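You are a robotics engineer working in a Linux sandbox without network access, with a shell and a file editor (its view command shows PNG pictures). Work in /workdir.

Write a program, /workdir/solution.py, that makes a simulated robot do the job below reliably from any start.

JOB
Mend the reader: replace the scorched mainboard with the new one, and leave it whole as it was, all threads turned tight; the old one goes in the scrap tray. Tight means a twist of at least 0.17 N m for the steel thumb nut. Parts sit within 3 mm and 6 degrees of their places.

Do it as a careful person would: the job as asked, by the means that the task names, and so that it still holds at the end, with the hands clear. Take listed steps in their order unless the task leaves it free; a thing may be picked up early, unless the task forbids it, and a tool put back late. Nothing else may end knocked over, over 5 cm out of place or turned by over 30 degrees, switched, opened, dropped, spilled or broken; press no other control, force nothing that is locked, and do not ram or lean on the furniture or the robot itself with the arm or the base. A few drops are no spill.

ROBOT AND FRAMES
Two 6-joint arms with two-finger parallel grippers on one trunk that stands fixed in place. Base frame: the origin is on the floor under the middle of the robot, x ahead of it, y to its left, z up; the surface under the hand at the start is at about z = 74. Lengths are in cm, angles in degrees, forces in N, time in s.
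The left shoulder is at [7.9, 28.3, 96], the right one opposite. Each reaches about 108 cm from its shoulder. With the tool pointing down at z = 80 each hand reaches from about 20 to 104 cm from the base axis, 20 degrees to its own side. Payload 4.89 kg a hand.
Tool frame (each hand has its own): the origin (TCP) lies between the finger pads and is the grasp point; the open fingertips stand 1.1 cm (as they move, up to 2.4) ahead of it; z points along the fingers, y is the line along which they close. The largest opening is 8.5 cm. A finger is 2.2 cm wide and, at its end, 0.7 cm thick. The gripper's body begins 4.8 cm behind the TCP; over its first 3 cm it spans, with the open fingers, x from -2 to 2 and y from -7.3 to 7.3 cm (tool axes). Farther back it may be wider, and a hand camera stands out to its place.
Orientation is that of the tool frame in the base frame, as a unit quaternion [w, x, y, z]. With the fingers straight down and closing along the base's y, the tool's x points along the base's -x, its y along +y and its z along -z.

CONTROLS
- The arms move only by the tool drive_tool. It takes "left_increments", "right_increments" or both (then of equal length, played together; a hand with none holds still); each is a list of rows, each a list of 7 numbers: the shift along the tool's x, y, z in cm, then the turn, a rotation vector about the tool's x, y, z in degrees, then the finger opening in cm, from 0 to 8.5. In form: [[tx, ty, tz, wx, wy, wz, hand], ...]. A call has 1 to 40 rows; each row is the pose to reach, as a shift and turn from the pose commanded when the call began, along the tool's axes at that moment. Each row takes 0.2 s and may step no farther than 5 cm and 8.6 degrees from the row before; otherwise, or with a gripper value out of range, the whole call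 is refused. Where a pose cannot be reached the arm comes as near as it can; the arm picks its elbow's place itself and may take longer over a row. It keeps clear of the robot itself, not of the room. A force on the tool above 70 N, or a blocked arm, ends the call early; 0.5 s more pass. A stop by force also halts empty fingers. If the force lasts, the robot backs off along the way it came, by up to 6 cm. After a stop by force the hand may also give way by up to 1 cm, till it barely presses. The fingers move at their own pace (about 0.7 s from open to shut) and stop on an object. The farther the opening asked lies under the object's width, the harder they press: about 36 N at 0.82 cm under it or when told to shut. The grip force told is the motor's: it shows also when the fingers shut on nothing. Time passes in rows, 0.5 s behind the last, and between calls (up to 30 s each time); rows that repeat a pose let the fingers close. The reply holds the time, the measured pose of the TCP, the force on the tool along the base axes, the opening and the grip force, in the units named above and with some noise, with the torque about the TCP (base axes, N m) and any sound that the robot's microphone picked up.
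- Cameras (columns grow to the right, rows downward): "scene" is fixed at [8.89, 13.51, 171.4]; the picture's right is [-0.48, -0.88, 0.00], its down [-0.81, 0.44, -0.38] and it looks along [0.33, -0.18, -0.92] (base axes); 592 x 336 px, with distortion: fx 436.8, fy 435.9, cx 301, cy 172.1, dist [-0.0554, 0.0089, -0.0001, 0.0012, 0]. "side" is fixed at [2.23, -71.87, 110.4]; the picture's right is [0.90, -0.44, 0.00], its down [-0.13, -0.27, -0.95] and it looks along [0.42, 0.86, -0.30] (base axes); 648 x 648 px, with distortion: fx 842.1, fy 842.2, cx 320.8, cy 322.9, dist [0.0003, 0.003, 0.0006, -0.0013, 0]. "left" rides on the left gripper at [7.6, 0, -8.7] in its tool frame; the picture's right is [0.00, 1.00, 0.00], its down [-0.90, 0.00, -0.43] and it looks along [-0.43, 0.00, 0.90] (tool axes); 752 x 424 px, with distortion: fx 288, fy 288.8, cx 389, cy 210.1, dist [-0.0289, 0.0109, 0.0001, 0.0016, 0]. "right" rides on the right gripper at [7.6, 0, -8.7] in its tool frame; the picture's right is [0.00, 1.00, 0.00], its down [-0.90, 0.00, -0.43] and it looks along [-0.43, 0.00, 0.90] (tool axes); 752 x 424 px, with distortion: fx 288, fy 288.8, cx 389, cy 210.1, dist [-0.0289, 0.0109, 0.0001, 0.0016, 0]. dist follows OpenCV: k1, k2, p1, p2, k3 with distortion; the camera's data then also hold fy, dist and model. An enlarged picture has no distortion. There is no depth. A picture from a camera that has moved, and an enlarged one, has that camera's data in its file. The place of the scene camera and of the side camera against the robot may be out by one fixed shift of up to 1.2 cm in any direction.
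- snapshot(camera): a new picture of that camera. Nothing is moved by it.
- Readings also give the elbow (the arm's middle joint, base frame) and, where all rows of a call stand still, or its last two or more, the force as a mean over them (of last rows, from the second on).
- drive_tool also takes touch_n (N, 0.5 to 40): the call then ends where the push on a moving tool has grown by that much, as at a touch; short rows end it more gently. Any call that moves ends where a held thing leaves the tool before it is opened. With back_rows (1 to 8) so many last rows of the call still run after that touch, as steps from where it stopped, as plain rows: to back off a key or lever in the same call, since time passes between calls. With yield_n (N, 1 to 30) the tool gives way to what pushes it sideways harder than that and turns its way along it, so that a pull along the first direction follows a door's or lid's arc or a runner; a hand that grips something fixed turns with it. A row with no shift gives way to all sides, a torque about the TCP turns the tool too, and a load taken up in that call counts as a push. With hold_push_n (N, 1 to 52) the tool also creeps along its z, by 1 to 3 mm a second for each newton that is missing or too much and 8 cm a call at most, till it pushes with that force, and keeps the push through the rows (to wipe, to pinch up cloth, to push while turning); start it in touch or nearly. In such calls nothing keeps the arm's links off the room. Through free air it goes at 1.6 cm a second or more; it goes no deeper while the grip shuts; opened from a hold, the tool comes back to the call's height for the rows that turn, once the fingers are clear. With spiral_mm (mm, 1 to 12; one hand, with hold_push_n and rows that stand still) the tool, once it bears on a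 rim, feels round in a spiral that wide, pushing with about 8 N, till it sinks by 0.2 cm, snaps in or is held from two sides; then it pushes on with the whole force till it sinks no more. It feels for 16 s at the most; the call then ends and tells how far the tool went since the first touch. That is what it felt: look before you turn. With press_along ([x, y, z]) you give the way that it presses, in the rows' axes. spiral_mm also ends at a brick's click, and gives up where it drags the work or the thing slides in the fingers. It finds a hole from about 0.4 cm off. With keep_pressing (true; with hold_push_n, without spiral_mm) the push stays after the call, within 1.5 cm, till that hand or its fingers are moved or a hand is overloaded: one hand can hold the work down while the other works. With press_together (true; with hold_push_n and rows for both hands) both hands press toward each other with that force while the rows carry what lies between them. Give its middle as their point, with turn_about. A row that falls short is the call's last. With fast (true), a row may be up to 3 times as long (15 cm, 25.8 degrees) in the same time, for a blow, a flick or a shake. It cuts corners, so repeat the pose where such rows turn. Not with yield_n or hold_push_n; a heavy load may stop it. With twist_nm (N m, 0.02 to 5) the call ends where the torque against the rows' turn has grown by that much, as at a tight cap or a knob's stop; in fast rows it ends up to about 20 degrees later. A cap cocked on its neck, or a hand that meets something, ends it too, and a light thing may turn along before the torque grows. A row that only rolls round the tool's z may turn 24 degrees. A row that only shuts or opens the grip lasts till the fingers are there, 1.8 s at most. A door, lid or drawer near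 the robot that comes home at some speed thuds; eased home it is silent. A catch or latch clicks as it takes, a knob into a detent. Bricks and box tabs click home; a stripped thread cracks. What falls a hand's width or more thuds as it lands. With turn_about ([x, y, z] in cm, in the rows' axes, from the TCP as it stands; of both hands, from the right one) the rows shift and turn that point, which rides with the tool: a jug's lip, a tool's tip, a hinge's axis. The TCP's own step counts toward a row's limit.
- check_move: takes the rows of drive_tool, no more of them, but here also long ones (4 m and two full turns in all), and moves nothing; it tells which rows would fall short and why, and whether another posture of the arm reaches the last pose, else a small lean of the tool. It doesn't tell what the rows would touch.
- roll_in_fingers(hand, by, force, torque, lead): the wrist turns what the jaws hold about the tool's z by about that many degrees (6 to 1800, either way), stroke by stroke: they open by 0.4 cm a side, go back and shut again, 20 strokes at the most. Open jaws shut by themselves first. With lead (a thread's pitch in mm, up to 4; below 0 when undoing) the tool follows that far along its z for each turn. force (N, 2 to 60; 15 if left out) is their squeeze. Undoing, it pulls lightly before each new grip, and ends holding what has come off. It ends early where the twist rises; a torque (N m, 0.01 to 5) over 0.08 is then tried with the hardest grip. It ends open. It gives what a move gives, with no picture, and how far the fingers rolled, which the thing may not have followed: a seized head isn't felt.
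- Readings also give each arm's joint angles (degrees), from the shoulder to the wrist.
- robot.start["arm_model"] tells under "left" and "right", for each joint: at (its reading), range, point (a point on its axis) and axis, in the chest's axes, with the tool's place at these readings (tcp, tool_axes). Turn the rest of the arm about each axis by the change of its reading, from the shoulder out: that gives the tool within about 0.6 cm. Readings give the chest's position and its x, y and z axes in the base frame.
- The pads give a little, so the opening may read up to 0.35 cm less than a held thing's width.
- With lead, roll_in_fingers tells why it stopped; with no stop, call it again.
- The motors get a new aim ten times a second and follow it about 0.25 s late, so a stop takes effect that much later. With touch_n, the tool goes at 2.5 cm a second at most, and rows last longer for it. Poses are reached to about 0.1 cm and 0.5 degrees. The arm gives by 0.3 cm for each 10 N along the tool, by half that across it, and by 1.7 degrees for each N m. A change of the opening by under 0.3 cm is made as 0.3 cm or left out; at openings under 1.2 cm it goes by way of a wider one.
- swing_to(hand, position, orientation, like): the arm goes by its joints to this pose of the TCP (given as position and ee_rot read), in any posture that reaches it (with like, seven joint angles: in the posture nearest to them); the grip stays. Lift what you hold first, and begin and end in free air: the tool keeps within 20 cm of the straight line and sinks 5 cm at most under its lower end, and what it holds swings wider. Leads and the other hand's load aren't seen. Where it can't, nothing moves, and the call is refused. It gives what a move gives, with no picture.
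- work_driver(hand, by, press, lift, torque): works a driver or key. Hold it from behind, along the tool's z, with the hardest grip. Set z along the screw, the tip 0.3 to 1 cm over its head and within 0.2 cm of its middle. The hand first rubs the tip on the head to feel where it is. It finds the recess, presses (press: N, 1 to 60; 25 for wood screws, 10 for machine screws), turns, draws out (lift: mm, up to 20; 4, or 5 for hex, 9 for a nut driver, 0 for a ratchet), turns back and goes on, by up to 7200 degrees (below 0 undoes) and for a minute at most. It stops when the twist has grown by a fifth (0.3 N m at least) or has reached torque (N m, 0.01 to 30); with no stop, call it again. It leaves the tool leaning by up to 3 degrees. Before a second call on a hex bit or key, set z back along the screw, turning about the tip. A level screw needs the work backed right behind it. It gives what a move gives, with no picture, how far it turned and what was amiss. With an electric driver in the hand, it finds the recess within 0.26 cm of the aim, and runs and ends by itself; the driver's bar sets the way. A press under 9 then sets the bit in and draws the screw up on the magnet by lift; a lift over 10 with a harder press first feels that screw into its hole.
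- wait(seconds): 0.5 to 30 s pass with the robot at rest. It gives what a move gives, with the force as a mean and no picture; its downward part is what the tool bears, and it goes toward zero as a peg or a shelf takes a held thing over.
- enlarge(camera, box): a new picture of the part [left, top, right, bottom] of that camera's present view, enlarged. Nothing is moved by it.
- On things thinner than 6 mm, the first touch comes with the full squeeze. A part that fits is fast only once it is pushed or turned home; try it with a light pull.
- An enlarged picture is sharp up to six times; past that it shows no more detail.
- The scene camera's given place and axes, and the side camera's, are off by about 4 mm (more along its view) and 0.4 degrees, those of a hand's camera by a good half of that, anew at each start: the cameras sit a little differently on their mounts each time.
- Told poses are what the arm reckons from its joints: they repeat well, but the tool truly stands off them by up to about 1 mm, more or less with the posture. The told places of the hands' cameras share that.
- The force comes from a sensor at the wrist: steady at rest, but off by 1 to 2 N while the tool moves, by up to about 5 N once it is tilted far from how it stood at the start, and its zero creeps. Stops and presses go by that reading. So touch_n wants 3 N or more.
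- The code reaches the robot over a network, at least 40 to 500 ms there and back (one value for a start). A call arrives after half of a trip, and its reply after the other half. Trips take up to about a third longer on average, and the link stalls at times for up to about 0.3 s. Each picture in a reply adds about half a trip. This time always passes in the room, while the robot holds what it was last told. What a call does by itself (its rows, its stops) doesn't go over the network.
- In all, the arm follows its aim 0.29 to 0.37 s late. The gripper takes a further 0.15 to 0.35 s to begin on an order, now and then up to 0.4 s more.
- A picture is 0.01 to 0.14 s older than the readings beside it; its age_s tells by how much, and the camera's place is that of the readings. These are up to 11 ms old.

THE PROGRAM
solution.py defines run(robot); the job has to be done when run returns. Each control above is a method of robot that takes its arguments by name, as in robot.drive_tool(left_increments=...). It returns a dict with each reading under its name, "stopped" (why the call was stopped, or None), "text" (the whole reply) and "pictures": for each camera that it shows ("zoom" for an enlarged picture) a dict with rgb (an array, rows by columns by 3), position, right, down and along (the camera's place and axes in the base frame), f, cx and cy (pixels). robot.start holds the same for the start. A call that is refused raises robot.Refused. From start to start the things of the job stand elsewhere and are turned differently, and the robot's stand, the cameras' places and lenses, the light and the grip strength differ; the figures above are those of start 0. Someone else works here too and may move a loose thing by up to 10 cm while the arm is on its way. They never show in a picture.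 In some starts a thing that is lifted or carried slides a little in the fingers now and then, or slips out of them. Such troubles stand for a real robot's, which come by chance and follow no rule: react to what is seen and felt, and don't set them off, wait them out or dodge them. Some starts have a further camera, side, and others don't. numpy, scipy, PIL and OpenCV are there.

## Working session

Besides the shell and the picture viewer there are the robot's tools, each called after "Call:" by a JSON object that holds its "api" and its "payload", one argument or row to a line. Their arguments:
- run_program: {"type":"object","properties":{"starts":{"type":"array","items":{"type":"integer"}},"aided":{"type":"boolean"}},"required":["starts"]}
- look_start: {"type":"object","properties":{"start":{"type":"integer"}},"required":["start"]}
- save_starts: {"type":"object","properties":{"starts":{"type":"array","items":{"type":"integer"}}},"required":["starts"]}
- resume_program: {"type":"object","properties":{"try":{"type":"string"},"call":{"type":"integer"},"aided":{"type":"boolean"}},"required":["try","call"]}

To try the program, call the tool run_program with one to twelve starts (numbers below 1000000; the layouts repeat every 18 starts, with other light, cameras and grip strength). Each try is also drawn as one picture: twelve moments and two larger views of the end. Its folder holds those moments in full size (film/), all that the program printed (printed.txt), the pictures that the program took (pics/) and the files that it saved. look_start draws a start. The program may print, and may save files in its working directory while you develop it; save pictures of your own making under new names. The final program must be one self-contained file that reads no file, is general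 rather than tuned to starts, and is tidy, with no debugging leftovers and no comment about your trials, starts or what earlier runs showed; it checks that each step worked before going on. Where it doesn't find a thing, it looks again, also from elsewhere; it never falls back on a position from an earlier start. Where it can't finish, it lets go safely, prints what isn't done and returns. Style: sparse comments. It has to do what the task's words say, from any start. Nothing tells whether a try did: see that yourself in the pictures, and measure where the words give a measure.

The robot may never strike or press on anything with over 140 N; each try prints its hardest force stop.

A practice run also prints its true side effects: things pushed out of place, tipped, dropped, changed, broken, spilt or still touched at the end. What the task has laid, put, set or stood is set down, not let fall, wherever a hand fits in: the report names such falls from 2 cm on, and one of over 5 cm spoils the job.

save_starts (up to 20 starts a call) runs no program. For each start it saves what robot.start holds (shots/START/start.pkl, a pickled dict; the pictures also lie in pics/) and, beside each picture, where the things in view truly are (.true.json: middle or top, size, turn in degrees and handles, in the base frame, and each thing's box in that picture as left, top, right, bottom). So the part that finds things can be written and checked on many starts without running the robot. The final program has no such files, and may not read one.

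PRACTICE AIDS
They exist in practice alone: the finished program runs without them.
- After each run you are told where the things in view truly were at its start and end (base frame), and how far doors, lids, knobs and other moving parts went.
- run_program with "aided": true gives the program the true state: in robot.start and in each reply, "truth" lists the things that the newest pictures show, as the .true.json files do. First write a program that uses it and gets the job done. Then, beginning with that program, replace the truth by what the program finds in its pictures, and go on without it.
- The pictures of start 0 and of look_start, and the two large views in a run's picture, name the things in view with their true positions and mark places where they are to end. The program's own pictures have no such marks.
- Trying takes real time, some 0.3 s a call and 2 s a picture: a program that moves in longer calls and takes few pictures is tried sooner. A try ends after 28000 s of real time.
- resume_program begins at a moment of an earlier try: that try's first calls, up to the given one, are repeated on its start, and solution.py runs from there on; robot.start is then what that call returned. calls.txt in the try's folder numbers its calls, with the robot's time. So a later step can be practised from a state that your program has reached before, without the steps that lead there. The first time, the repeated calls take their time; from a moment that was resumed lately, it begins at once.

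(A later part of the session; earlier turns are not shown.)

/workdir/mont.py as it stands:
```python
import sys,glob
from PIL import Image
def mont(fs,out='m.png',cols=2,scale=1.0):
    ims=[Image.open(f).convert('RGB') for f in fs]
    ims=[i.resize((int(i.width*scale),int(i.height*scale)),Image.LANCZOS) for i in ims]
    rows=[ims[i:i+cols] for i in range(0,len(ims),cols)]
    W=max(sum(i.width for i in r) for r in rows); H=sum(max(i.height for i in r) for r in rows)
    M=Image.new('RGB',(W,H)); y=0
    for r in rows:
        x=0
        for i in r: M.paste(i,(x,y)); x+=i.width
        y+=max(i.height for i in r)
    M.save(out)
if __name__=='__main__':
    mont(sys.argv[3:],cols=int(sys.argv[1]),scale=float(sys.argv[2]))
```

Call:
{"api": "run_program", "payload": {
  "starts": [1000,1001,1002,1003,1004,1005,1006,1007,1008,1009,1010,1011]
}}

```text
start 1000: the program ran to its end; ended at 279 s after 105 calls; force stops 0; side effects: none; picture: runs/024_start1000/film.png
truly, at the start (base frame, cm): reader housing middle [65.8, 14.2, 76.7], turned -99.0 degrees; mainboard middle [73.3, -11.6, 75.9], turned -17.0 degrees; yellow cover middle [65.9, 14.9, 77.8], turned -99.0 degrees; steel thumb nut middle [66.8, 20.9, 78.8], turned -99.0 degrees; steel thumb nut middle [65.0, 8.8, 78.8], turned -99.0 degrees; scrap tray top [56.0, -20.3, 74.4], turned -90.0 degrees; scrap tray middle [56.0, -20.3, 75.3], turned -90.0 degrees; spare rest middle [73.3, -11.6, 74.7], turned -107.0 degrees
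truly, at the end (base frame, cm): reader housing middle [65.8, 14.1, 76.7], turned -98.0 degrees; mainboard middle [73.3, -11.6, 75.9], turned -17.0 degrees; yellow cover middle [65.9, 14.7, 77.8], turned -98.0 degrees; steel thumb nut middle [66.8, 20.7, 78.8], turned -98.0 degrees; steel thumb nut middle [66.2, 36.7, 75.2], turned -53.0 degrees; scrap tray top [56.0, -20.3, 74.4], turned -90.0 degrees; scrap tray middle [56.0, -20.3, 75.3], turned -90.0 degrees; spare rest middle [73.3, -11.6, 74.7], turned -107.0 degrees
step 0 find the parts call 0 clock 0.0
step 1 take off the first thumb nut call 7 clock 16.7
DROP first thumb nut call 43
Trying again: the first thumb nut slipped from the fingers.
Trying again: the left arm has no free way.
Trying again: the left arm has no free way.
Trying again: the left arm has no free way.
Trying again: the left arm has no free way.
Trying again: the left arm has no free way.
Trying again: the left arm has no free way.
Trying again: the left arm has no free way.
Trying again: the left arm has no free way.
Stopped, as the left arm has no free way. Not done: take off the first thumb nut; take off the second thumb nut; take off the cover; take off the clamp bar; put the scorched board in the scrap tray; fit the new board; fit the clamp bar; fit the cover; screw the first thumb nut tight; screw the second thumb nut tight.
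calls 105 clock 279.0 cpu 24

start 1001: the program ran to its end; ended at 1205 s after 631 calls; force stops 0; side effects: none; picture: runs/024_start1001/film.png
truly, at the start (base frame, cm): reader housing middle [77.8, 0.9, 76.7], turned -123.0 degrees; mainboard middle [98.6, -20.1, 75.9], turned -16.0 degrees; yellow cover middle [78.2, 1.5, 77.8], turned -123.0 degrees; steel thumb nut middle [81.4, 6.6, 78.8], turned -123.0 degrees; steel thumb nut middle [74.9, -3.7, 78.8], turned -123.0 degrees; scrap tray top [76.0, -20.3, 74.4], turned -90.0 degrees; scrap tray middle [76.0, -20.3, 75.3], turned -90.0 degrees; spare rest middle [98.6, -20.1, 74.7], turned -106.0 degrees
truly, at the end (base frame, cm): reader housing middle [77.8, 1.0, 76.7], turned -122.0 degrees; mainboard middle [98.6, -20.1, 75.9], turned -16.0 degrees; white clamp bar middle [69.3, 8.0, 74.4], turned -130.0 degrees; yellow cover middle [79.0, 30.0, 75.8], turned -126.0 degrees; steel thumb nut middle [67.8, 25.2, 74.7], turned -99.0 degrees; steel thumb nut middle [84.6, 17.7, 74.7], turned -26.0 degrees; scorched mainboard middle [78.2, 1.6, 76.1], turned -32.0 degrees; scrap tray top [76.0, -20.3, 74.4], turned -90.0 degrees; spray bottle middle [43.0, -68.0, 93.5], turned -110.0 degrees; scrap tray middle [76.0, -20.3, 75.3], turned -90.0 degrees
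step 0 find the parts call 0 clock 0.0
step 1 take off the first thumb nut call 7 clock 17.9
DROP first thumb nut call 48
Trying again: the first thumb nut slipped from the fingers.
step 2 take off the second thumb nut call 57 clock 156.1
DROP second thumb nut call 90
Trying again: the second thumb nut slipped from the fingers.
step 3 take off the cover call 99 clock 272.2
DROP cover call 107
Trying again: the cover slipped from the fingers.
step 4 take off the clamp bar call 135 clock 344.3
DROP clamp bar call 149
Trying again: the clamp bar slipped from the fingers.
Trying again: the clamp bar is no longer where it was.
step 5 put the scorched board in the scrap tray call 163 clock 393.6
Trying again: the housing was not found.
Trying again: the housing was not found.
Trying again: the housing was not found.
Trying again: the housing was not found.
Trying again: the housing was not found.
Trying again: the housing was not found.
Trying again: the housing was not found.
Trying again: the housing was not found.
Trying again: the housing was not found.
Stopped, as the housing was not found. Not done: put the scorched board in the scrap tray; fit the new board; fit the clamp bar; fit the cover; screw the first thumb nut tight; screw the second thumb nut tight.
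calls 631 clock 1204.7 cpu 83

start 1002: the program ran to its end; ended at 1093 s after 527 calls; force stops 0; side effects: none; picture: runs/024_start1002/film.png
truly, at the start (base frame, cm): reader housing middle [52.0, 12.4, 76.7], turned -111.0 degrees; mainboard middle [65.4, -8.4, 75.9], turned 12.0 degrees; yellow cover middle [52.3, 13.0, 77.8], turned -111.0 degrees; steel thumb nut middle [54.4, 18.7, 78.8], turned -111.0 degrees; steel thumb nut middle [50.1, 7.3, 78.8], turned -111.0 degrees; scrap tray top [49.7, -13.9, 74.4], turned 92.0 degrees; spare rest middle [65.4, -8.4, 74.7], turned -78.0 degrees; leaflet middle [84.5, 2.9, 87.3], turned -79.0 degrees; scrap tray middle [49.7, -13.9, 75.3], turned 92.0 degrees
truly, at the end (base frame, cm): reader housing middle [52.4, 12.9, 76.7], turned -110.0 degrees; mainboard middle [52.6, 13.5, 76.1], turned -21.0 degrees; white clamp bar middle [52.6, 13.6, 77.1], turned -110.0 degrees; yellow cover middle [52.6, 13.5, 77.8], turned -110.0 degrees; steel thumb nut middle [54.7, 19.3, 78.8], turned -32.0 degrees; steel thumb nut middle [50.5, 7.8, 78.8], turned 42.0 degrees; scorched mainboard middle [49.8, -13.9, 74.9], turned -88.0 degrees; scrap tray top [49.7, -13.9, 74.4], turned 92.0 degrees; scrap tray middle [49.7, -13.9, 75.3], turned 92.0 degrees; spare rest middle [65.4, -8.4, 74.7], turned -78.0 degrees
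step 0 find the parts call 0 clock 0.0
step 1 take off the first thumb nut call 7 clock 16.1
DROP first thumb nut call 47
Trying again: the first thumb nut slipped from the fingers.
step 2 take off the second thumb nut call 95 clock 241.8
DROP second thumb nut call 127
Trying again: the second thumb nut slipped from the fingers.
step 3 take off the cover call 136 clock 346.5
DROP cover call 143
Trying again: the cover slipped from the fingers.
step 4 take off the clamp bar call 150 clock 370.3
DROP clamp bar call 165
Trying again: the clamp bar slipped from the fingers.
step 5 put the scorched board in the scrap tray call 172 clock 402.3
DROP scorched board call 196
Trying again: the scorched board slipped from the fingers.
step 6 fit the new board call 249 clock 557.4
step 7 fit the clamp bar call 275 clock 603.1
DROP clamp bar call 284
Trying again: the clamp bar slipped from the fingers.
step 8 fit the cover call 311 clock 668.7
DROP cover call 326
Trying again: the cover slipped from the fingers.
step 9 screw the first thumb nut tight call 357 clock 748.6
DROP first thumb nut call 366
Trying again: the first thumb nut slipped from the fingers.
step 10 screw the second thumb nut tight call 438 clock 913.0
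DROP second thumb nut call 450
Trying again: the second thumb nut slipped from the fingers.
The reader is mended: new board in, both nuts tight, the old board in the scrap tray.
calls 527 clock 1093.4 cpu 42

start 1003: the program ran to its end; ended at 2646 s after 952 calls; force stops 0; side effects: none; picture: runs/024_start1003/film.png
truly, at the start (base frame, cm): reader housing middle [40.1, 15.2, 76.7], turned -95.0 degrees; mainboard middle [54.0, -9.3, 75.9], turned -23.0 degrees; yellow cover middle [40.1, 15.8, 77.8], turned -95.0 degrees; steel thumb nut middle [40.7, 21.9, 78.8], turned -95.0 degrees; steel thumb nut middle [39.6, 9.8, 78.8], turned -95.0 degrees; scrap tray top [38.6, -9.0, 74.4], turned 18.0 degrees; leaflet middle [74.2, 7.1, 87.3], turned -80.0 degrees; spare rest middle [54.0, -9.3, 74.7], turned -113.0 degrees; scrap tray middle [38.6, -9.0, 75.3], turned 18.0 degrees
truly, at the end (base frame, cm): reader housing middle [40.2, 14.5, 76.7], turned -96.0 degrees; mainboard middle [40.3, 15.1, 76.1], turned -6.0 degrees; yellow cover middle [40.3, 15.1, 77.8], turned -96.0 degrees; steel thumb nut middle [40.4, 15.4, 80.4], turned -152.0 degrees; steel thumb nut middle [39.7, 9.1, 78.8], turned -60.0 degrees; scorched mainboard middle [38.5, -9.0, 74.9], turned 18.0 degrees; scrap tray top [38.6, -9.0, 74.4], turned 18.0 degrees; scrap tray middle [38.6, -9.0, 75.3], turned 18.0 degrees; spare rest middle [54.0, -9.3, 74.7], turned -113.0 degrees
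step 0 find the parts call 0 clock 0.0
step 1 take off the first thumb nut call 7 clock 19.0
DROP first thumb nut call 47
Trying again: the first thumb nut slipped from the fingers.
step 2 take off the second thumb nut call 56 clock 160.2
DROP second thumb nut call 88
Trying again: the second thumb nut slipped from the fingers.
step 3 take off the cover call 131 clock 389.0
DROP cover call 144
Trying again: the cover slipped from the fingers.
step 4 take off the clamp bar call 151 clock 430.4
DROP clamp bar call 166
Trying again: the clamp bar slipped from the fingers.
step 5 put the scorched board in the scrap tray call 173 clock 470.9
DROP scorched board call 197
Trying again: the scorched board slipped from the fingers.
step 6 fit the new board call 238 clock 635.4
DROP new board call 248
Trying again: the new board slipped from the fingers.
step 7 fit the clamp bar call 277 clock 715.3
DROP clamp bar call 287
Trying again: the clamp bar slipped from the fingers.
step 8 fit the cover call 318 clock 807.6
DROP cover call 327
Trying again: the cover slipped from the fingers.
step 9 screw the first thumb nut tight call 351 clock 879.8
DROP first thumb nut call 365
Trying again: the first thumb nut slipped from the fingers.
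step 10 screw the second thumb nut tight call 440 clock 1098.4
DROP second thumb nut call 453
Trying again: the second thumb nut slipped from the fingers.
Trying again: the second thumb nut was not found.
Trying again: the second thumb nut was not found.
Trying again: the second thumb nut was not found.
Trying again: the second thumb nut was not found.
Trying again: the second thumb nut was not found.
Trying again: the second thumb nut was not found.
Trying again: the second thumb nut was not found.
Trying again: the second thumb nut was not found.
Stopped, as the second thumb nut was not found. Not done: screw the second thumb nut tight.
calls 952 clock 2645.4 cpu 196

start 1004: the program ran to its end; ended at 1460 s after 619 calls; force stops 0; side effects: none; picture: runs/024_start1004/film.png
truly, at the start (base frame, cm): reader housing middle [62.9, 14.6, 76.7], turned -83.0 degrees; mainboard middle [68.1, -14.2, 75.9], turned 2.0 degrees; yellow cover middle [62.8, 15.3, 77.8], turned -83.0 degrees; steel thumb nut middle [62.1, 21.3, 78.8], turned -83.0 degrees; steel thumb nut middle [63.5, 9.2, 78.8], turned -83.0 degrees; scrap tray top [53.5, -9.0, 74.4], turned -40.0 degrees; scrap tray middle [53.5, -9.0, 75.3], turned -40.0 degrees; spare rest middle [68.1, -14.2, 74.7], turned -88.0 degrees; leaflet middle [84.6, -3.7, 87.3], turned -84.0 degrees
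truly, at the end (base frame, cm): reader housing middle [62.9, 14.7, 76.7], turned -84.0 degrees; mainboard middle [68.1, -14.2, 75.9], turned 2.0 degrees; white clamp bar middle [49.0, 16.0, 74.4], turned -83.0 degrees; yellow cover middle [51.3, 36.8, 75.8], turned -79.0 degrees; steel thumb nut middle [65.2, 31.1, 74.7], turned 6.0 degrees; steel thumb nut middle [75.0, 30.8, 74.7], turned 176.0 degrees; scorched mainboard middle [62.8, 15.4, 76.1], turned 6.0 degrees; scrap tray top [53.5, -9.0, 74.4], turned -40.0 degrees; scrap tray middle [53.5, -9.0, 75.3], turned -40.0 degrees; spare rest middle [68.1, -14.2, 74.7], turned -88.0 degrees
step 0 find the parts call 0 clock 0.0
step 1 take off the first thumb nut call 7 clock 18.2
DROP first thumb nut call 45
Trying again: the first thumb nut slipped from the fingers.
step 2 take off the second thumb nut call 71 clock 227.1
DROP second thumb nut call 102
Trying again: the second thumb nut slipped from the fingers.
step 3 take off the cover call 148 clock 464.3
Trying again: the place for the cover is not free.
DROP cover call 165
Trying again: the cover slipped from the fingers.
step 4 take off the clamp bar call 172 clock 506.6
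DROP clamp bar call 187
Trying again: the clamp bar slipped from the fingers.
step 5 put the scorched board in the scrap tray call 194 clock 549.3
Trying again: the housing was not found.
Trying again: the housing was not found.
Trying again: the housing was not found.
Trying again: the housing was not found.
Trying again: the housing was not found.
Trying again: the housing was not found.
Trying again: the housing was not found.
Trying again: the housing was not found.
Trying again: the housing was not found.
Stopped, as the housing was not found. Not done: put the scorched board in the scrap tray; fit the new board; fit the clamp bar; fit the cover; screw the first thumb nut tight; screw the second thumb nut tight.
calls 619 clock 1459.5 cpu 80

start 1005: the program ran to its end; ended at 1241 s after 575 calls; force stops 0; side effects: none; picture: runs/024_start1005/film.png
truly, at the start (base frame, cm): reader housing middle [86.9, 0.3, 76.7], turned -95.0 degrees; mainboard middle [87.8, -19.6, 75.9], turned 10.0 degrees; yellow cover middle [86.9, 1.0, 77.8], turned -95.0 degrees; steel thumb nut middle [87.5, 7.1, 78.8], turned -95.0 degrees; steel thumb nut middle [86.3, -5.1, 78.8], turned -95.0 degrees; scrap tray top [76.0, -20.3, 74.4], turned -90.0 degrees; scrap tray middle [76.0, -20.3, 75.3], turned -90.0 degrees; spare rest middle [87.8, -19.6, 74.7], turned -80.0 degrees
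truly, at the end (base frame, cm): reader housing middle [86.7, 0.6, 76.7], turned -95.0 degrees; mainboard middle [86.7, 1.2, 76.1], turned -6.0 degrees; yellow cover middle [86.7, 1.3, 77.8], turned -95.0 degrees; steel thumb nut middle [87.4, 7.3, 78.8], turned 1.0 degrees; steel thumb nut middle [86.2, -4.8, 78.8], turned -10.0 degrees; scorched mainboard middle [76.0, -20.3, 74.9], turned 90.0 degrees; scrap tray top [76.0, -20.3, 74.4], turned -90.0 degrees; spray bottle middle [43.0, -68.0, 93.5], turned -110.0 degrees; scrap tray middle [76.0, -20.3, 75.3], turned -90.0 degrees
step 0 find the parts call 0 clock 0.0
step 1 take off the first thumb nut call 7 clock 16.0
DROP first thumb nut call 43
Trying again: the first thumb nut slipped from the fingers.
step 2 take off the second thumb nut call 85 clock 220.9
DROP second thumb nut call 117
Trying again: the second thumb nut slipped from the fingers.
step 3 take off the cover call 126 clock 331.0
DROP cover call 139
Trying again: the cover slipped from the fingers.
step 4 take off the clamp bar call 146 clock 364.2
DROP clamp bar call 160
Trying again: the clamp bar slipped from the fingers.
step 5 put the scorched board in the scrap tray call 183 clock 428.9
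DROP scorched board call 196
Trying again: the scorched board slipped from the fingers.
step 6 fit the new board call 222 clock 503.6
DROP new board call 236
Trying again: the new board slipped from the fingers.
step 7 fit the clamp bar call 243 clock 537.4
DROP clamp bar call 258
Trying again: the clamp bar slipped from the fingers.
step 8 fit the cover call 301 clock 652.1
DROP cover call 314
Trying again: the cover slipped from the fingers.
Trying again: the cover did not go down into its place.
step 9 screw the first thumb nut tight call 369 clock 796.1
DROP first thumb nut call 383
Trying again: the first thumb nut slipped from the fingers.
step 10 screw the second thumb nut tight call 464 clock 996.3
Trying again: the second thumb nut slipped from the fingers.
Trying again: the second thumb nut slipped from the fingers.
The reader is mended: new board in, both nuts tight, the old board in the scrap tray.
calls 575 clock 1241.1 cpu 47

start 1006: the program ran to its end; ended at 1634 s after 698 calls; force stops 0; side effects: none; picture: runs/024_start1006/film.png
truly, at the start (base frame, cm): reader housing middle [50.1, 10.9, 76.7], turned -83.0 degrees; mainboard middle [51.5, -9.6, 75.9], turned -22.0 degrees; yellow cover middle [50.0, 11.6, 77.8], turned -83.0 degrees; steel thumb nut middle [49.3, 17.6, 78.8], turned -83.0 degrees; steel thumb nut middle [50.7, 5.5, 78.8], turned -83.0 degrees; scrap tray top [34.5, -0.4, 74.4], turned -91.0 degrees; leaflet middle [70.5, 0.6, 87.3], turned -84.0 degrees; spare rest middle [51.5, -9.6, 74.7], turned -112.0 degrees; scrap tray middle [34.5, -0.4, 75.3], turned -91.0 degrees
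truly, at the end (base frame, cm): 
step 0 find the parts call 0 clock 0.0
step 1 take off the first thumb nut call 7 clock 20.2
DROP first thumb nut call 43
Trying again: the first thumb nut slipped from the fingers.
step 2 take off the second thumb nut call 52 clock 155.7
DROP second thumb nut call 83
Trying again: the second thumb nut slipped from the fingers.
Trying again: the second thumb nut was not found.
Trying again: the second thumb nut was not found.
Trying again: the second thumb nut was not found.
step 3 take off the cover call 240 clock 704.8
DROP cover call 253
Trying again: the cover slipped from the fingers.
step 4 take off the clamp bar call 260 clock 744.5
DROP clamp bar call 271
Trying again: the clamp bar slipped from the fingers.
Trying again: the clamp bar slipped from the fingers.
Trying again: the clamp bar had to be drawn into the open.
step 5 put the scorched board in the scrap tray call 323 clock 886.5
Trying again: the housing was not found.
Trying again: the housing was not found.
Trying again: the housing was not found.
Trying again: the right arm fell short.
Trying again: the housing was not found.
Trying again: the housing was not found.
Trying again: the housing was not found.
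Trying again: the housing was not found.
Trying again: the housing was not found.
Stopped, as the right arm fell short. Not done: put the scorched board in the scrap tray; fit the new board; fit the clamp bar; fit the cover; screw the first thumb nut tight; screw the second thumb nut tight.
calls 698 clock 1634.2 cpu 134

start 1007: the program ran to its end; ended at 1289 s after 576 calls; force stops 0; side effects: none; picture: runs/024_start1007/film.png
truly, at the start (base frame, cm): reader housing middle [70.8, 17.2, 76.7], turned -93.0 degrees; mainboard middle [77.3, -10.2, 75.9], turned -26.0 degrees; yellow cover middle [70.8, 17.8, 77.8], turned -93.0 degrees; steel thumb nut middle [71.2, 23.9, 78.8], turned -93.0 degrees; steel thumb nut middle [70.5, 11.7, 78.8], turned -93.0 degrees; scrap tray top [61.0, -20.3, 74.4], turned -90.0 degrees; scrap tray middle [61.0, -20.3, 75.3], turned -90.0 degrees; spare rest middle [77.3, -10.2, 74.7], turned -116.0 degrees
truly, at the end (base frame, cm): reader housing middle [70.5, 17.4, 76.7], turned -94.0 degrees; mainboard middle [70.5, 18.0, 76.1], turned -4.0 degrees; white clamp bar middle [70.6, 18.0, 77.1], turned -94.0 degrees; yellow cover middle [70.6, 18.1, 77.8], turned -94.0 degrees; steel thumb nut middle [67.4, 2.0, 74.7], turned 0.0 degrees; steel thumb nut middle [70.1, 11.9, 78.8], turned -103.0 degrees; scorched mainboard middle [61.0, -20.3, 74.9], turned 90.0 degrees; scrap tray top [61.0, -20.3, 74.4], turned -90.0 degrees; scrap tray middle [61.0, -20.3, 75.3], turned -90.0 degrees
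step 0 find the parts call 0 clock 0.0
step 1 take off the first thumb nut call 7 clock 17.4
DROP first thumb nut call 47
Trying again: the first thumb nut slipped from the fingers.
step 2 take off the second thumb nut call 74 clock 205.6
DROP second thumb nut call 105
Trying again: the second thumb nut slipped from the fingers.
step 3 take off the cover call 114 clock 317.6
DROP cover call 127
Trying again: the cover slipped from the fingers.
step 4 take off the clamp bar call 134 clock 349.9
DROP clamp bar call 145
Trying again: the clamp bar slipped from the fingers.
step 5 put the scorched board in the scrap tray call 171 clock 419.8
DROP scorched board call 195
Trying again: the scorched board slipped from the fingers.
step 6 fit the new board call 222 clock 517.8
DROP new board call 230
Trying again: the new board slipped from the fingers.
step 7 fit the clamp bar call 281 clock 668.5
DROP clamp bar call 291
Trying again: the clamp bar slipped from the fingers.
step 8 fit the cover call 320 clock 746.1
DROP cover call 329
Trying again: the cover slipped from the fingers.
step 9 screw the first thumb nut tight call 355 clock 813.8
DROP first thumb nut call 369
Trying again: the first thumb nut slipped from the fingers.
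step 10 screw the second thumb nut tight call 445 clock 1007.2
DROP second thumb nut call 453
Trying again: the second thumb nut slipped from the fingers.
Trying again: the fingers did not get hold of the second thumb nut.
Trying again: the fingers did not get hold of the second thumb nut.
Trying again: the fingers did not get hold of the second thumb nut.
Trying again: the fingers did not get hold of the second thumb nut.
Trying again: the fingers did not get hold of the second thumb nut.
Trying again: the fingers did not get hold of the second thumb nut.
Trying again: the fingers did not get hold of the second thumb nut.
Trying again: the fingers did not get hold of the second thumb nut.
Stopped, as the fingers did not get hold of the second thumb nut. Not done: screw the second thumb nut tight.
calls 576 clock 1288.9 cpu 77

start 1008: the program ran to its end; ended at 999 s after 457 calls; force stops 0; side effects: none; picture: runs/024_start1008/film.png
truly, at the start (base frame, cm): reader housing middle [39.4, 14.5, 76.7], turned -117.0 degrees; mainboard middle [40.0, -5.5, 75.9], turned -3.0 degrees; yellow cover middle [39.7, 15.1, 77.8], turned -117.0 degrees; steel thumb nut middle [42.5, 20.6, 78.8], turned -117.0 degrees; steel thumb nut middle [37.0, 9.7, 78.8], turned -117.0 degrees; scrap tray top [36.0, -20.3, 74.4], turned -90.0 degrees; leaflet middle [72.7, 16.3, 87.3], turned -74.0 degrees; spare rest middle [40.0, -5.5, 74.7], turned -93.0 degrees; scrap tray middle [36.0, -20.3, 75.3], turned -90.0 degrees
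truly, at the end (base frame, cm): reader housing middle [39.3, 14.1, 76.7], turned -116.0 degrees; mainboard middle [40.0, -5.5, 75.9], turned -3.0 degrees; white clamp bar middle [54.0, 9.0, 74.4], turned -115.0 degrees; yellow cover middle [59.1, -14.1, 75.8], turned -114.0 degrees; steel thumb nut middle [51.0, 24.1, 74.7], turned 116.0 degrees; steel thumb nut middle [48.1, 31.1, 74.7], turned 2.0 degrees; scorched mainboard middle [39.6, 14.7, 76.1], turned -26.0 degrees; scrap tray top [36.0, -20.3, 74.4], turned -90.0 degrees; scrap tray middle [36.0, -20.3, 75.3], turned -90.0 degrees; spare rest middle [40.0, -5.5, 74.7], turned -93.0 degrees; leaflet middle [72.7, 16.3, 87.3], turned -74.0 degrees
step 0 find the parts call 0 clock 0.0
step 1 take off the first thumb nut call 7 clock 17.7
DROP first thumb nut call 46
Trying again: the first thumb nut slipped from the fingers.
step 2 take off the second thumb nut call 55 clock 158.4
DROP second thumb nut call 89
Trying again: the second thumb nut slipped from the fingers.
step 3 take off the cover call 134 clock 396.9
DROP cover call 143
Trying again: the cover slipped from the fingers.
step 4 take off the clamp bar call 172 clock 472.6
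DROP clamp bar call 187
Trying again: the clamp bar slipped from the fingers.
step 5 put the scorched board in the scrap tray call 194 clock 512.9
Trying again: the housing was not found.
Trying again: the housing was not found.
Trying again: the housing was not found.
Trying again: the housing was not found.
Trying again: the housing was not found.
Trying again: the housing was not found.
Trying again: the housing was not found.
Trying again: the housing was not found.
Trying again: the housing was not found.
Stopped, as the housing was not found. Not done: put the scorched board in the scrap tray; fit the new board; fit the clamp bar; fit the cover; screw the first thumb nut tight; screw the second thumb nut tight.
calls 457 clock 999.0 cpu 60

start 1009: the program ran to its end; ended at 1355 s after 579 calls; force stops 0; side effects: none; picture: runs/024_start1009/film.png
truly, at the start (base frame, cm): reader housing middle [63.3, 9.2, 76.7], turned -109.0 degrees; mainboard middle [74.4, -18.9, 75.9], turned 8.0 degrees; yellow cover middle [63.5, 9.8, 77.8], turned -109.0 degrees; steel thumb nut middle [65.5, 15.5, 78.8], turned -109.0 degrees; steel thumb nut middle [61.5, 4.0, 78.8], turned -109.0 degrees; scrap tray top [51.0, -20.3, 74.4], turned -90.0 degrees; spare rest middle [74.4, -18.9, 74.7], turned -82.0 degrees; scrap tray middle [51.0, -20.3, 75.3], turned -90.0 degrees; leaflet middle [90.7, 4.8, 87.3], turned -88.0 degrees
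truly, at the end (base frame, cm): reader housing middle [63.2, 9.2, 76.7], turned -109.0 degrees; mainboard middle [74.4, -18.9, 75.9], turned 8.0 degrees; white clamp bar middle [51.8, 7.4, 74.4], turned -111.0 degrees; yellow cover middle [51.9, 30.9, 75.8], turned -108.0 degrees; steel thumb nut middle [78.8, 33.9, 74.7], turned 36.0 degrees; steel thumb nut middle [67.9, 28.1, 74.7], turned 15.0 degrees; scorched mainboard middle [63.4, 9.8, 76.1], turned -19.0 degrees; scrap tray top [51.0, -20.3, 74.4], turned -90.0 degrees; scrap tray middle [51.0, -20.3, 75.3], turned -90.0 degrees; spare rest middle [74.4, -18.9, 74.7], turned -82.0 degrees
step 0 find the parts call 0 clock 0.0
step 1 take off the first thumb nut call 7 clock 19.9
DROP first thumb nut call 47
Trying again: the first thumb nut slipped from the fingers.
step 2 take off the second thumb nut call 56 clock 172.4
DROP second thumb nut call 86
Trying again: the second thumb nut slipped from the fingers.
step 3 take off the cover call 114 clock 343.9
DROP cover call 122
Trying again: the cover slipped from the fingers.
step 4 take off the clamp bar call 145 clock 411.7
DROP clamp bar call 160
Trying again: the clamp bar slipped from the fingers.
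step 5 put the scorched board in the scrap tray call 170 clock 461.6
Trying again: the housing was not found.
Trying again: the housing was not found.
Trying again: the housing was not found.
Trying again: the housing was not found.
Trying again: the housing was not found.
Trying again: the housing was not found.
Trying again: the housing was not found.
Trying again: the housing was not found.
Trying again: the housing was not found.
Stopped, as the housing was not found. Not done: put the scorched board in the scrap tray; fit the new board; fit the clamp bar; fit the cover; screw the first thumb nut tight; screw the second thumb nut tight.
calls 579 clock 1354.3 cpu 80

start 1010: the program ran to its end; ended at 489 s after 203 calls; force stops 0; side effects: rd bar is still touched; picture: runs/024_start1010/film.png
truly, at the start (base frame, cm): reader housing middle [37.2, 19.5, 76.7], turned -48.0 degrees; mainboard middle [44.5, -17.4, 75.9], turned 1.0 degrees; yellow cover middle [36.7, 20.0, 77.8], turned -48.0 degrees; steel thumb nut middle [32.7, 24.5, 78.8], turned -48.0 degrees; steel thumb nut middle [40.8, 15.5, 78.8], turned -48.0 degrees; scrap tray top [42.8, -1.7, 74.4], turned -173.0 degrees; leaflet middle [71.9, 2.4, 87.3], turned -82.0 degrees; scrap tray middle [42.8, -1.7, 75.3], turned -173.0 degrees; spare rest middle [44.5, -17.4, 74.7], turned -89.0 degrees
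truly, at the end (base frame, cm): reader housing middle [37.3, 19.6, 76.7], turned -48.0 degrees; mainboard middle [44.5, -17.4, 75.9], turned 1.0 degrees; white clamp bar middle [50.9, 19.9, 80.6], turned -48.0 degrees; yellow cover middle [53.0, 32.9, 75.8], turned -48.0 degrees; steel thumb nut middle [47.9, 12.1, 74.7], turned 42.0 degrees; steel thumb nut middle [30.1, 7.7, 74.7], turned 10.0 degrees; scorched mainboard middle [36.8, 20.1, 76.1], turned 42.0 degrees; scrap tray top [42.8, -1.7, 74.4], turned -173.0 degrees; scrap tray middle [42.8, -1.7, 75.3], turned -173.0 degrees; leaflet middle [71.9, 2.4, 87.3], turned -82.0 degrees; spare rest middle [44.5, -17.4, 74.7], turned -89.0 degrees
step 0 find the parts call 0 clock 0.0
step 1 take off the first thumb nut call 7 clock 18.4
DROP first thumb nut call 44
Trying again: the first thumb nut slipped from the fingers.
step 2 take off the second thumb nut call 53 clock 154.2
DROP second thumb nut call 80
Trying again: the second thumb nut slipped from the fingers.
Trying again: the fingers did not get hold of the second thumb nut.
step 3 take off the cover call 132 clock 368.6
DROP cover call 140
Trying again: the cover slipped from the fingers.
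step 4 take off the clamp bar call 163 clock 429.3
Trying again: the place for the clamp bar is not free.
Trying again: there is no free place for the clamp bar.
Trying again: there is no free place for the clamp bar.
Trying again: there is no free place for the clamp bar.
Trying again: there is no free place for the clamp bar.
Trying again: there is no free place for the clamp bar.
Trying again: there is no free place for the clamp bar.
Trying again: there is no free place for the clamp bar.
Trying again: there is no free place for the clamp bar.
Stopped, as there is no free place for the clamp bar. Not done: take off the clamp bar; put the scorched board in the scrap tray; fit the new board; fit the clamp bar; fit the cover; screw the first thumb nut tight; screw the second thumb nut tight.
While clearing the left hand: there is no free place for the clamp bar.
While clearing the left hand: there is no free place for the clamp bar.
While clearing the left hand: there is no free place for the clamp bar.
calls 203 clock 489.2 cpu 30

start 1011: the program ran to its end; ended at 596 s after 274 calls; force stops 0; side effects: none; picture: runs/024_start1011/film.png
truly, at the start (base frame, cm): reader housing middle [44.3, 6.6, 76.7], turned -134.0 degrees; mainboard middle [53.4, -10.9, 75.9], turned -1.0 degrees; yellow cover middle [44.7, 7.1, 77.8], turned -134.0 degrees; steel thumb nut middle [49.0, 11.4, 78.8], turned -134.0 degrees; steel thumb nut middle [40.4, 2.7, 78.8], turned -134.0 degrees; scrap tray top [36.0, -20.3, 74.4], turned -90.0 degrees; leaflet middle [71.8, 7.1, 87.3], turned -97.0 degrees; spare rest middle [53.4, -10.9, 74.7], turned -91.0 degrees; scrap tray middle [36.0, -20.3, 75.3], turned -90.0 degrees
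truly, at the end (base frame, cm): reader housing middle [44.5, 6.6, 76.7], turned -134.0 degrees; mainboard middle [57.7, -9.7, 75.2], turned -6.0 degrees; white clamp bar middle [32.9, -1.3, 74.4], turned -36.0 degrees; yellow cover middle [54.3, 31.0, 75.8], turned -132.0 degrees; steel thumb nut middle [44.0, -7.1, 74.7], turned -74.0 degrees; steel thumb nut middle [44.2, 24.0, 74.7], turned -28.0 degrees; scorched mainboard middle [36.0, -20.4, 74.9], turned -90.0 degrees; scrap tray top [36.0, -20.3, 74.4], turned -90.0 degrees; scrap tray middle [36.0, -20.3, 75.3], turned -90.0 degrees; spare rest middle [53.3, -10.9, 74.7], turned -90.0 degrees
step 0 find the parts call 0 clock 0.0
step 1 take off the first thumb nut call 7 clock 16.7
DROP first thumb nut call 47
Trying again: the first thumb nut slipped from the fingers.
step 2 take off the second thumb nut call 56 clock 145.4
DROP second thumb nut call 84
Trying again: the second thumb nut slipped from the fingers.
step 3 take off the cover call 110 clock 281.6
DROP cover call 123
Trying again: the cover slipped from the fingers.
step 4 take off the clamp bar call 130 clock 316.8
DROP clamp bar call 142
Trying again: the clamp bar slipped from the fingers.
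step 5 put the scorched board in the scrap tray call 149 clock 347.4
DROP scorched board call 174
Trying again: the scorched board slipped from the fingers.
step 6 fit the new board call 201 clock 443.3
DROP new board call 211
Trying again: the new board slipped from the fingers.
Trying again: the fingers did not get hold of the new board.
Trying again: the new board is out of reach.
Trying again: the new board is out of reach.
Trying again: the new board is out of reach.
Trying again: the new board is out of reach.
Trying again: the new board is out of reach.
Trying again: the new board is out of reach.
Trying again: the new board is out of reach.
Stopped, as the new board is out of reach. Not done: fit the new board; fit the clamp bar; fit the cover; screw the first thumb nut tight; screw the second thumb nut tight.
calls 274 clock 595.6 cpu 56
```

```bash
cd /workdir/runs; for s in 1001 1004 1006 1008 1009 1002; do echo == $s; grep -A14 "===== 5" 024_start$s/log.txt | grep "refine\|->" | cut -c1-130; done; cd ..; python mont.py 3 0.5 $(for s in 1001 1004 1006 1008 1009; do ls runs/024_start$s/v*housing_none.jpg | head -1; done)  $(ls runs/024_start1002/v*housing.jpg | head -1)
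```

```text
== 1001
[ 163  393.6]    -> right  [78.53  2.16 77.31] w35 t0 width 5.60 cost 0.0 crowd 0.0 sink 0.00 stretch 74.1 room 10.9
[ 166  405.4]       refine level 0.3 (78.44 1.32 74.00 y57.7 t0.0) 0.56
[ 166  405.4]       refine level 0.9 (78.35 1.19 74.00 y57.7 t0.0) 0.43
[ 166  405.4]       refine level 1.5 (78.35 1.19 74.00 y57.7 t0.0) 0.43
[ 166  405.4]    -> housing None from (78.20 1.65 74.00 y57.5 t0.0) 
== 1004
[ 194  549.3]    -> right  [62.71 16.03 77.31] w60 t0 width 5.60 cost 0.0 crowd 0.0 sink 0.00 stretch 70.2 room 4.8
[ 197  559.6]       refine level 0.3 (62.60 15.62 74.00 y96.5 t0.0) 0.42
[ 197  559.6]       refine level 0.9 (62.60 15.62 74.00 y96.5 t0.0) 0.42
[ 197  559.6]       refine level 1.5 (63.06 15.67 74.00 y96.6 t0.0) 0.38
[ 197  559.6]    -> housing None from (62.78 15.43 74.00 y96.6 t0.0) 
== 1006
[ 323  886.5]    -> right  [49.84 12.43 77.31] w57 t0 width 5.60 cost 0.0 crowd 0.0 sink 0.00 stretch 58.8 room 4.8
[ 326  896.9]       refine level 0.3 (49.97 11.91 74.00 y96.5 t0.0) 0.44
[ 326  896.9]       refine level 0.9 (50.15 11.93 74.00 y96.5 t0.0) 0.31
[ 326  896.9]       refine level 1.5 (50.15 11.93 74.00 y96.5 t0.0) 0.31
[ 326  896.9]    -> housing None from (49.90 11.83 74.00 y96.6 t0.0) 
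== 1008
[ 194  512.9]    -> right  [39.75 15.15 77.31] w16 t0 width 5.60 cost 0.0 crowd 0.0 sink 0.00 stretch 55.3 room 10.4
[ 197  521.7]       refine level 0.3 (39.43 14.65 74.00 y63.6 t0.0) 0.43
[ 197  521.7]       refine level 0.9 (39.43 14.65 74.00 y63.6 t0.0) 0.43
[ 197  521.7]       refine level 1.5 (39.43 14.65 74.00 y63.6 t0.0) 0.43
[ 197  521.7]    -> housing None from (39.48 14.61 74.00 y63.6 t0.0) 
== 1009
[ 170  461.6]    -> right  [63.63 10.41 77.31] w39 t0 width 5.60 cost 0.0 crowd 0.0 sink 0.00 stretch 67.0 room 11.7
[ 173  472.5]       refine level 0.3 (63.44 9.92 74.00 y71.1 t0.0) 0.42
[ 173  472.5]       refine level 0.9 (63.60 9.87 74.00 y71.1 t0.0) 0.44
[ 173  472.5]       refine level 1.5 (63.60 9.87 74.00 y71.1 t0.0) 0.44
[ 173  472.5]    -> housing None from (63.44 9.84 74.00 y71.1 t0.0) 
== 1002
[ 172  402.3]    -> right  [52.57 13.87 77.31] w30 t0 width 5.60 cost 0.0 crowd 0.0 sink 0.00 stretch 61.7 room 11.3
[ 175  412.5]       refine level 0.3 (52.38 13.20 74.00 y69.5 t0.0) 0.79
[ 175  412.5]    -> housing (52.38 13.20 74.00 y69.5 t0.0) from (52.36 13.31 74.00 y69.5 t0.0) 
```

View /workdir/m.png

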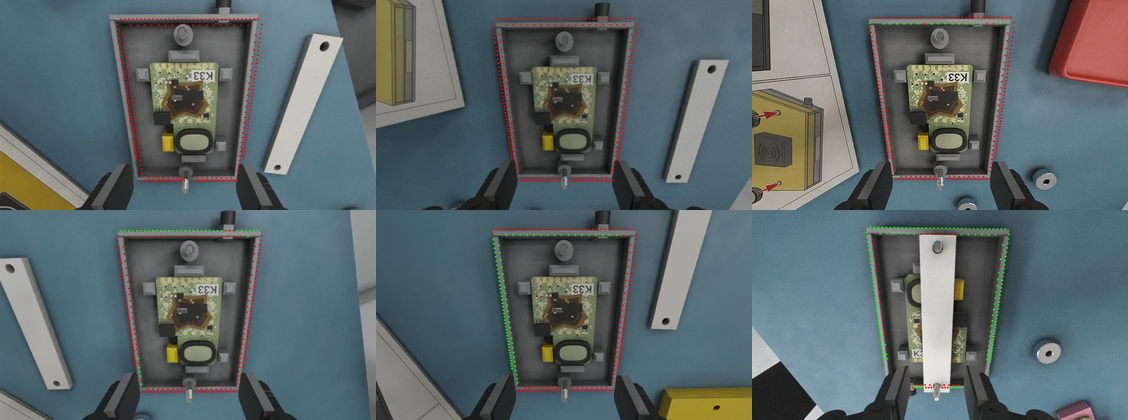

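```bash
cd /workdir/runs; L() { grep -v "refine\|choose\|pick [lr]" 024_start$1/log.txt | cut -c1-150 | awk -F'[][ ]+' -v a=$2 -v b=$3 '$2>=a && $2<=b' | uniq; }; grep -m1 leaflet 024_start1000/log.txt | cut -c1-80; L 1000 43 64; echo; L 1007 453 490 | grep -v "^.\{14\}     [lr] [0-9]*  \["
```

```text
[   6    6.6]    -> leaflet (83.10 12.30 74.00 y-79.0 t0.0) ('cover', '(66.30 14
[  43  127.7]     l 5 {'touch_n': 7} [64.96  8.64 83.31] w160 t0.1 gap 2.36 36.0 F [0.0, 0.5, -0.5] T [-0.07, -0.01, -0.02]  
[  43  127.7] DROP first thumb nut 10 of 13
[  44  131.7]     l 16  [65.04 36.02 83.12] w129 t0.3 gap 2.72 0.1 F [-0.5, -0.6, -0.1] T [0.08, -0.1, -0.01]  
[  44  131.7] withdraw
[  45  133.0]     l 1  [65.04 36.02 83.12] w129 t0.3 gap 3.44 0.2 F [-0.6, -0.4, -0.2] T [0.06, -0.11, -0.01]  
[  46  134.6]     l 4  [65.02 36.02 88.16] w129 t0.2 gap 3.44 0.1 F [0.2, 0.1, 0.4] T [0.0, 0.02, -0.02]  
[  47  135.6]     r 1  [ 41.98 -26.96 102.03] w-3 t0.1 gap 8.53 0.1 F [0.1, -0.1, 0.7] T [0.0, 0.05, 0.03]  
[  47  135.6]    -> left  [65.04 36.01 76.92] w122 t0 width 2.38 cost 0.0 crowd 0.0 sink 0.00 stretch 48.1 room 5.5
[  47  135.6] find left first thumb nut 
[  48  137.3]     l 4  [62.01 39.77 88.1 ] w118 t0.1 gap 3.44 0.0 F [-0.4, 0.2, -0.4] T [-0.02, -0.08, 0.0]  
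[  48  137.3] measure left first thumb nut  
[  50  143.5]     l 24  [70.72 39.01 88.1 ] w20 t0.2 gap 3.44 0.0 F [-0.4, 0.1, 0.0] T [-0.02, -0.07, 0.0]  
[  51  143.5]    -> first thumb nut (65.59 36.09 75.20 y40.0 t90.0) from (65.04 36.01 74.00 y-6.2 t0.0) anyhow
[  51  143.5] reach_round left first thumb nut 
[  51  143.5]    -> left MAKESHIFT [66.96 37.24 77.17] w-152 t22 width 2.38 cost -0.4 crowd 0.0 sink 0.00 stretch 57.6 room -0.7
[  51  143.5] TROUBLE in reach_round the left arm has no free way
[  51  143.5] TROUBLE in pick the left arm has no free way
[  51  143.5] withdraw
[  52  145.9]     l 3  [70.72 39.01 88.11] w20 t0.2 gap 3.44 0.1 F [-0.3, 0.0, -0.2] T [-0.02, -0.06, 0.0]  
[  53  146.9]     r 1  [ 41.98 -26.97 102.03] w-2 t0.1 gap 8.53 0.0 F [-0.1, -0.1, 0.6] T [0.01, 0.01, 0.02]  
[  53  146.9]    -> left MAKESHIFT [66.96 37.24 77.17] w-152 t22 width 2.38 cost -0.4 crowd 0.0 sink 0.00 stretch 57.6 room -0.7
[  53  146.9] find left first thumb nut 
[  54  154.1]     l 32  [62.92 33.84 88.14] w-139 t0.3 gap 3.44 0.0 F [0.3, 0.0, 0.9] T [0.01, 0.04, 0.0]  
[  55  155.9]     l 5  [62.71 33.63 88.16] w-145 t0.3 gap 3.44 0.1 F [0.2, 0.5, -0.1] T [-0.07, 0.02, 0.0]  
[  55  155.9] measure left first thumb nut  
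[  57  162.1]     l 22  [70.13 33.58 88.08] w-45 t0.0 gap 3.44 0.0 F [-0.5, -0.1, 0.7] T [0.01, -0.09, -0.02]  
[  58  162.1]    -> first thumb nut (65.63 36.13 75.20 y40.0 t90.0) from (66.36 36.73 74.20 y0.0 t0.0) anyhow
[  58  162.1] reach_round left first thumb nut 
[  58  162.1]    -> left MAKESHIFT [67.   37.28 77.17] w-152 t22 width 2.38 cost -0.4 crowd 0.0 sink 0.00 stretch 57.6 room -0.7
[  58  162.1] TROUBLE in reach_round the left arm has no free way
[  58  162.1] TROUBLE in pick the left arm has no free way
[  58  162.1] withdraw
[  59  164.5]     l 3  [70.13 33.58 88.08] w-45 t0.0 gap 3.44 0.1 F [-0.4, -0.1, 0.8] T [0.01, -0.06, -0.01]  
[  60  165.5]     r 1  [ 41.98 -26.97 102.03] w-2 t0.1 gap 8.53 0.1 F [-0.1, 0.1, 1.1] T [-0.02, 0.01, 0.01]  
[  60  165.5]    -> left MAKESHIFT [67.   37.28 77.17] w-152 t22 width 2.38 cost -0.4 crowd 0.0 sink 0.00 stretch 57.6 room -0.7
[  60  165.5] find left first thumb nut 
[  61  171.2]     l 24  [62.71 33.69 88.14] w-145 t0.3 gap 3.44 0.0 F [-0.7, -1.4, 0.3] T [0.21, -0.09, -0.01]  
[  61  171.2] measure left first thumb nut  
[  63  177.6]     l 22  [70.18 33.53 88.09] w-44 t0.4 gap 3.44 0.1 F [-0.1, -0.9, 0.3] T [0.13, -0.03, 0.0]  
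[  64  177.6]    -> first thumb nut (65.67 36.11 75.20 y40.0 t90.0) from (66.40 36.77 74.20 y0.0 t0.0) anyhow
[  64  177.6] reach_round left first thumb nut 
[  64  177.6]    -> left MAKESHIFT [67.05 37.27 77.17] w-152 t22 width 2.38 cost -0.4 crowd 0.0 sink 0.00 stretch 57.7 room -0.7
[  64  177.6] TROUBLE in reach_round the left arm has no free way
[  64  177.6] TROUBLE in pick the left arm has no free way
[  64  177.6] withdraw

[ 453 1025.1]     l 18 {'touch_n': 7} [66.58 -0.29 83.72] w-21 t0.3 gap 2.41 44.3 F [-0.6, -0.3, -0.4] T [0.03, -0.1, -0.04]  
[ 453 1025.1] find left cover 
[ 453 1025.1] DROP second thumb nut 3 of 11
[ 454 1028.8]     l 14  [72.56 17.42 83.79] w-9 t0.3 gap 2.87 0.2 F [-0.7, -0.6, 0.5] T [0.07, -0.13, -0.02]  
[ 454 1028.8] TROUBLE in find the second thumb nut slipped from the fingers
[ 454 1028.8] withdraw
[ 455 1030.0]     l 1  [72.57 17.42 83.79] w-9 t0.3 gap 3.46 0.1 F [-0.7, -0.7, 0.6] T [0.09, -0.14, -0.01]  
[ 456 1031.6]     l 4  [72.57 17.44 88.11] w-9 t0.3 gap 3.46 0.2 F [-0.7, -0.8, 0.1] T [0.11, -0.14, -0.02]  
[ 457 1032.6]     r 1  [ 41.97 -26.86 102.35] w-3 t0.4 gap 6.8 0.1 F [0.2, -0.1, 0.8] T [0.01, 0.0, 0.0]  
[ 457 1032.6]    -> left  [72.57 17.39 82.52] w-9 t0 width 2.38 cost 0.0 crowd 0.0 sink 0.00 stretch 60.7 room 14.2
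[ 457 1032.6] find left second thumb nut 
[ 458 1034.8]     l 6  [76.6  16.02 89.12] w-8 t0.4 gap 3.46 0.0 F [-0.9, 0.0, 0.4] T [-0.02, -0.16, -0.02]  
[ 458 1034.8] measure left second thumb nut  
[ 460 1040.7]     l 22  [71.12 22.43 89.08] w87 t0.3 gap 3.46 0.0 F [0.1, -0.6, 0.5] T [0.1, 0.01, -0.03]  
[ 461 1040.7]    -> second thumb nut (70.47 18.11 81.10 y180.0 t180.0) from (72.57 17.39 79.60 y26.6 t0.0) anyhow
[ 461 1040.7] reach_round left second thumb nut 
[ 461 1040.7]    -> left MAKESHIFT [70.27 17.34 82.07] w92 t22 width 2.38 cost -0.4 crowd 0.5 sink 0.27 stretch 59.7 room 11.5
[ 462 1044.3]     l 8  [70.28 17.35 88.31] w93 t22.1 gap 3.46 0.1 F [1.1, 2.0, -2.0] T [-0.15, 0.09, 0.04]  
[ 463 1046.1]     l 5 {'touch_n': 5} [70.31 17.39 86.57] w93 t22.1 gap 3.46 0.0 F [0.5, 1.3, -1.3] T [-0.11, 0.0, 0.04]  
[ 464 1047.3]     l 2  [70.21 17.33 86.85] w92 t21.8 gap 3.46 0.0 F [0.6, 1.7, -1.7] T [-0.1, 0.0, 0.0]  
[ 465 1048.5]     l 2  [70.29 17.37 86.83] w92 t22.1 gap 3.46 0.0 F [0.4, 1.4, -1.9] T [-0.07, -0.03, 0.01]  
[ 466 1053.2]     l 19 {'touch_n': 5} [70.22 17.35 82.33] w93 t22.1 gap 3.46 0.0 F [0.7, 1.2, -1.3] T [-0.07, 0.01, 0.04]  
[ 467 1054.6]     l 1  [70.23 17.34 82.32] w93 t22.4 gap 1.55 0.1 F [0.5, 1.7, -1.7] T [-0.11, -0.01, 0.03]  
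[ 467 1054.6] TROUBLE in pick the fingers did not get hold of the second thumb nut
[ 467 1054.6] withdraw
[ 468 1056.0]     l 1  [70.22 17.36 82.33] w93 t22.1 gap 3.46 0.0 F [0.7, 1.4, -1.7] T [-0.08, 0.02, 0.05]  
[ 469 1057.8]     l 5  [70.26 17.29 88.37] w93 t22.1 gap 3.46 0.1 F [0.7, 1.5, -2.7] T [-0.04, 0.02, 0.01]  
[ 470 1058.8]     r 1  [ 41.97 -26.86 102.35] w-3 t0.4 gap 6.8 0.1 F [0.2, -0.2, 0.9] T [0.03, -0.02, 0.0]  
[ 470 1058.8]    -> left MAKESHIFT [70.47 17.31 82.07] w107 t22 width 2.38 cost -0.4 crowd 0.5 sink 0.27 stretch 62.4 room 11.6
[ 470 1058.8] find left second thumb nut 
[ 471 1061.7]     l 10  [70.56 22.43 88.64] w96 t0.4 gap 3.46 0.1 F [-0.6, -0.8, 0.2] T [0.1, -0.12, -0.03]  
[ 471 1061.7] measure left second thumb nut  
[ 473 1068.1]     l 22  [74.58 17.23 89.09] w-0 t0.1 gap 3.46 0.2 F [-0.5, -0.1, 0.2] T [-0.01, -0.1, -0.03]  
[ 474 1068.1]    -> second thumb nut (70.41 18.13 81.10 y180.0 t180.0) from (70.47 18.11 79.10 y0.0 t0.0) anyhow
[ 474 1068.1] reach_round left second thumb nut 
[ 474 1068.1]    -> left MAKESHIFT [69.64 18.34 82.07] w-7 t22 width 2.38 cost -0.4 crowd 0.5 sink 0.27 stretch 48.3 room 12.4
[ 475 1071.6]     l 8  [69.71 18.34 88.34] w-8 t21.9 gap 3.46 0.1 F [0.5, 0.6, -0.1] T [-0.07, 0.05, -0.08]  
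[ 476 1073.4]     l 5 {'touch_n': 5} [69.63 18.38 86.57] w-7 t22.3 gap 3.46 0.1 F [-0.2, 1.0, 0.6] T [-0.13, -0.03, -0.07]  
[ 477 1074.6]     l 2  [69.62 18.4  86.81] w-7 t21.9 gap 3.46 0.0 F [-0.2, 0.8, 0.3] T [-0.09, -0.02, -0.06]  
[ 478 1075.9]     l 2  [69.65 18.3  86.81] w-7 t21.9 gap 3.46 0.1 F [-0.1, 0.9, -0.1] T [-0.11, -0.04, -0.08]  
[ 479 1080.5]     l 19 {'touch_n': 5} [69.68 18.3  82.44] w-7 t21.8 gap 3.46 0.1 F [0.0, 0.5, 0.2] T [-0.07, -0.03, -0.04]  
[ 480 1082.1]     l 1  [69.68 18.3  82.43] w-7 t21.8 gap 1.55 0.3 F [-0.4, 0.7, 0.6] T [-0.09, -0.05, -0.04]  
[ 480 1082.1] TROUBLE in pick the fingers did not get hold of the second thumb nut
[ 480 1082.1] withdraw
[ 481 1083.5]     l 1  [69.68 18.3  82.43] w-7 t21.8 gap 3.46 0.0 F [0.0, 0.6, 0.6] T [-0.08, -0.01, -0.05]  
[ 482 1085.3]     l 5  [69.63 18.38 88.33] w-7 t21.8 gap 3.46 0.0 F [-0.2, 0.9, -0.7] T [-0.13, -0.08, -0.08]  
[ 483 1086.3]     r 1  [ 41.97 -26.86 102.35] w-3 t0.4 gap 6.8 0.1 F [0.5, -0.3, 0.6] T [0.04, 0.03, -0.01]  
[ 483 1086.3]    -> left MAKESHIFT [69.62 18.13 82.07] w11 t22 width 2.38 cost -0.4 crowd 0.5 sink 0.27 stretch 49.0 room 12.4
[ 483 1086.3] find left second thumb nut 
[ 484 1089.7]     l 12  [74.7  18.15 88.61] w8 t0.5 gap 3.46 0.1 F [-0.9, -0.2, 0.5] T [0.02, -0.17, -0.05]  
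[ 484 1089.7] measure left second thumb nut  
[ 486 1096.0]     l 22  [69.58 13.9  89.11] w-87 t0.2 gap 3.46 0.0 F [0.1, -0.1, 0.2] T [0.02, -0.02, -0.02]  
[ 487 1096.0]    -> second thumb nut (70.43 18.26 81.10 y180.0 t180.0) from (70.41 18.13 79.10 y0.0 t0.0) anyhow
[ 487 1096.0] reach_round left second thumb nut 
[ 487 1096.0]    -> left MAKESHIFT [70.43 19.05 82.07] w-90 t22 width 2.38 cost -0.4 crowd 0.5 sink 0.27 stretch 55.2 room 11.8
[ 488 1099.8]     l 9  [70.39 19.1  88.33] w-90 t22.2 gap 3.46 0.1 F [-1.2, -2.5, 2.4] T [0.43, -0.16, 0.01]  
[ 489 1101.6]     l 5 {'touch_n': 5} [70.45 19.01 86.65] w-89 t22.2 gap 3.46 0.2 F [-1.0, -1.8, 3.2] T [0.39, -0.13, 0.02]  
[ 490 1102.8]     l 2  [70.41 19.06 86.85] w-90 t21.8 gap 3.46 0.1 F [-1.0, -2.0, 2.6] T [0.38, -0.13, 0.0]  
```

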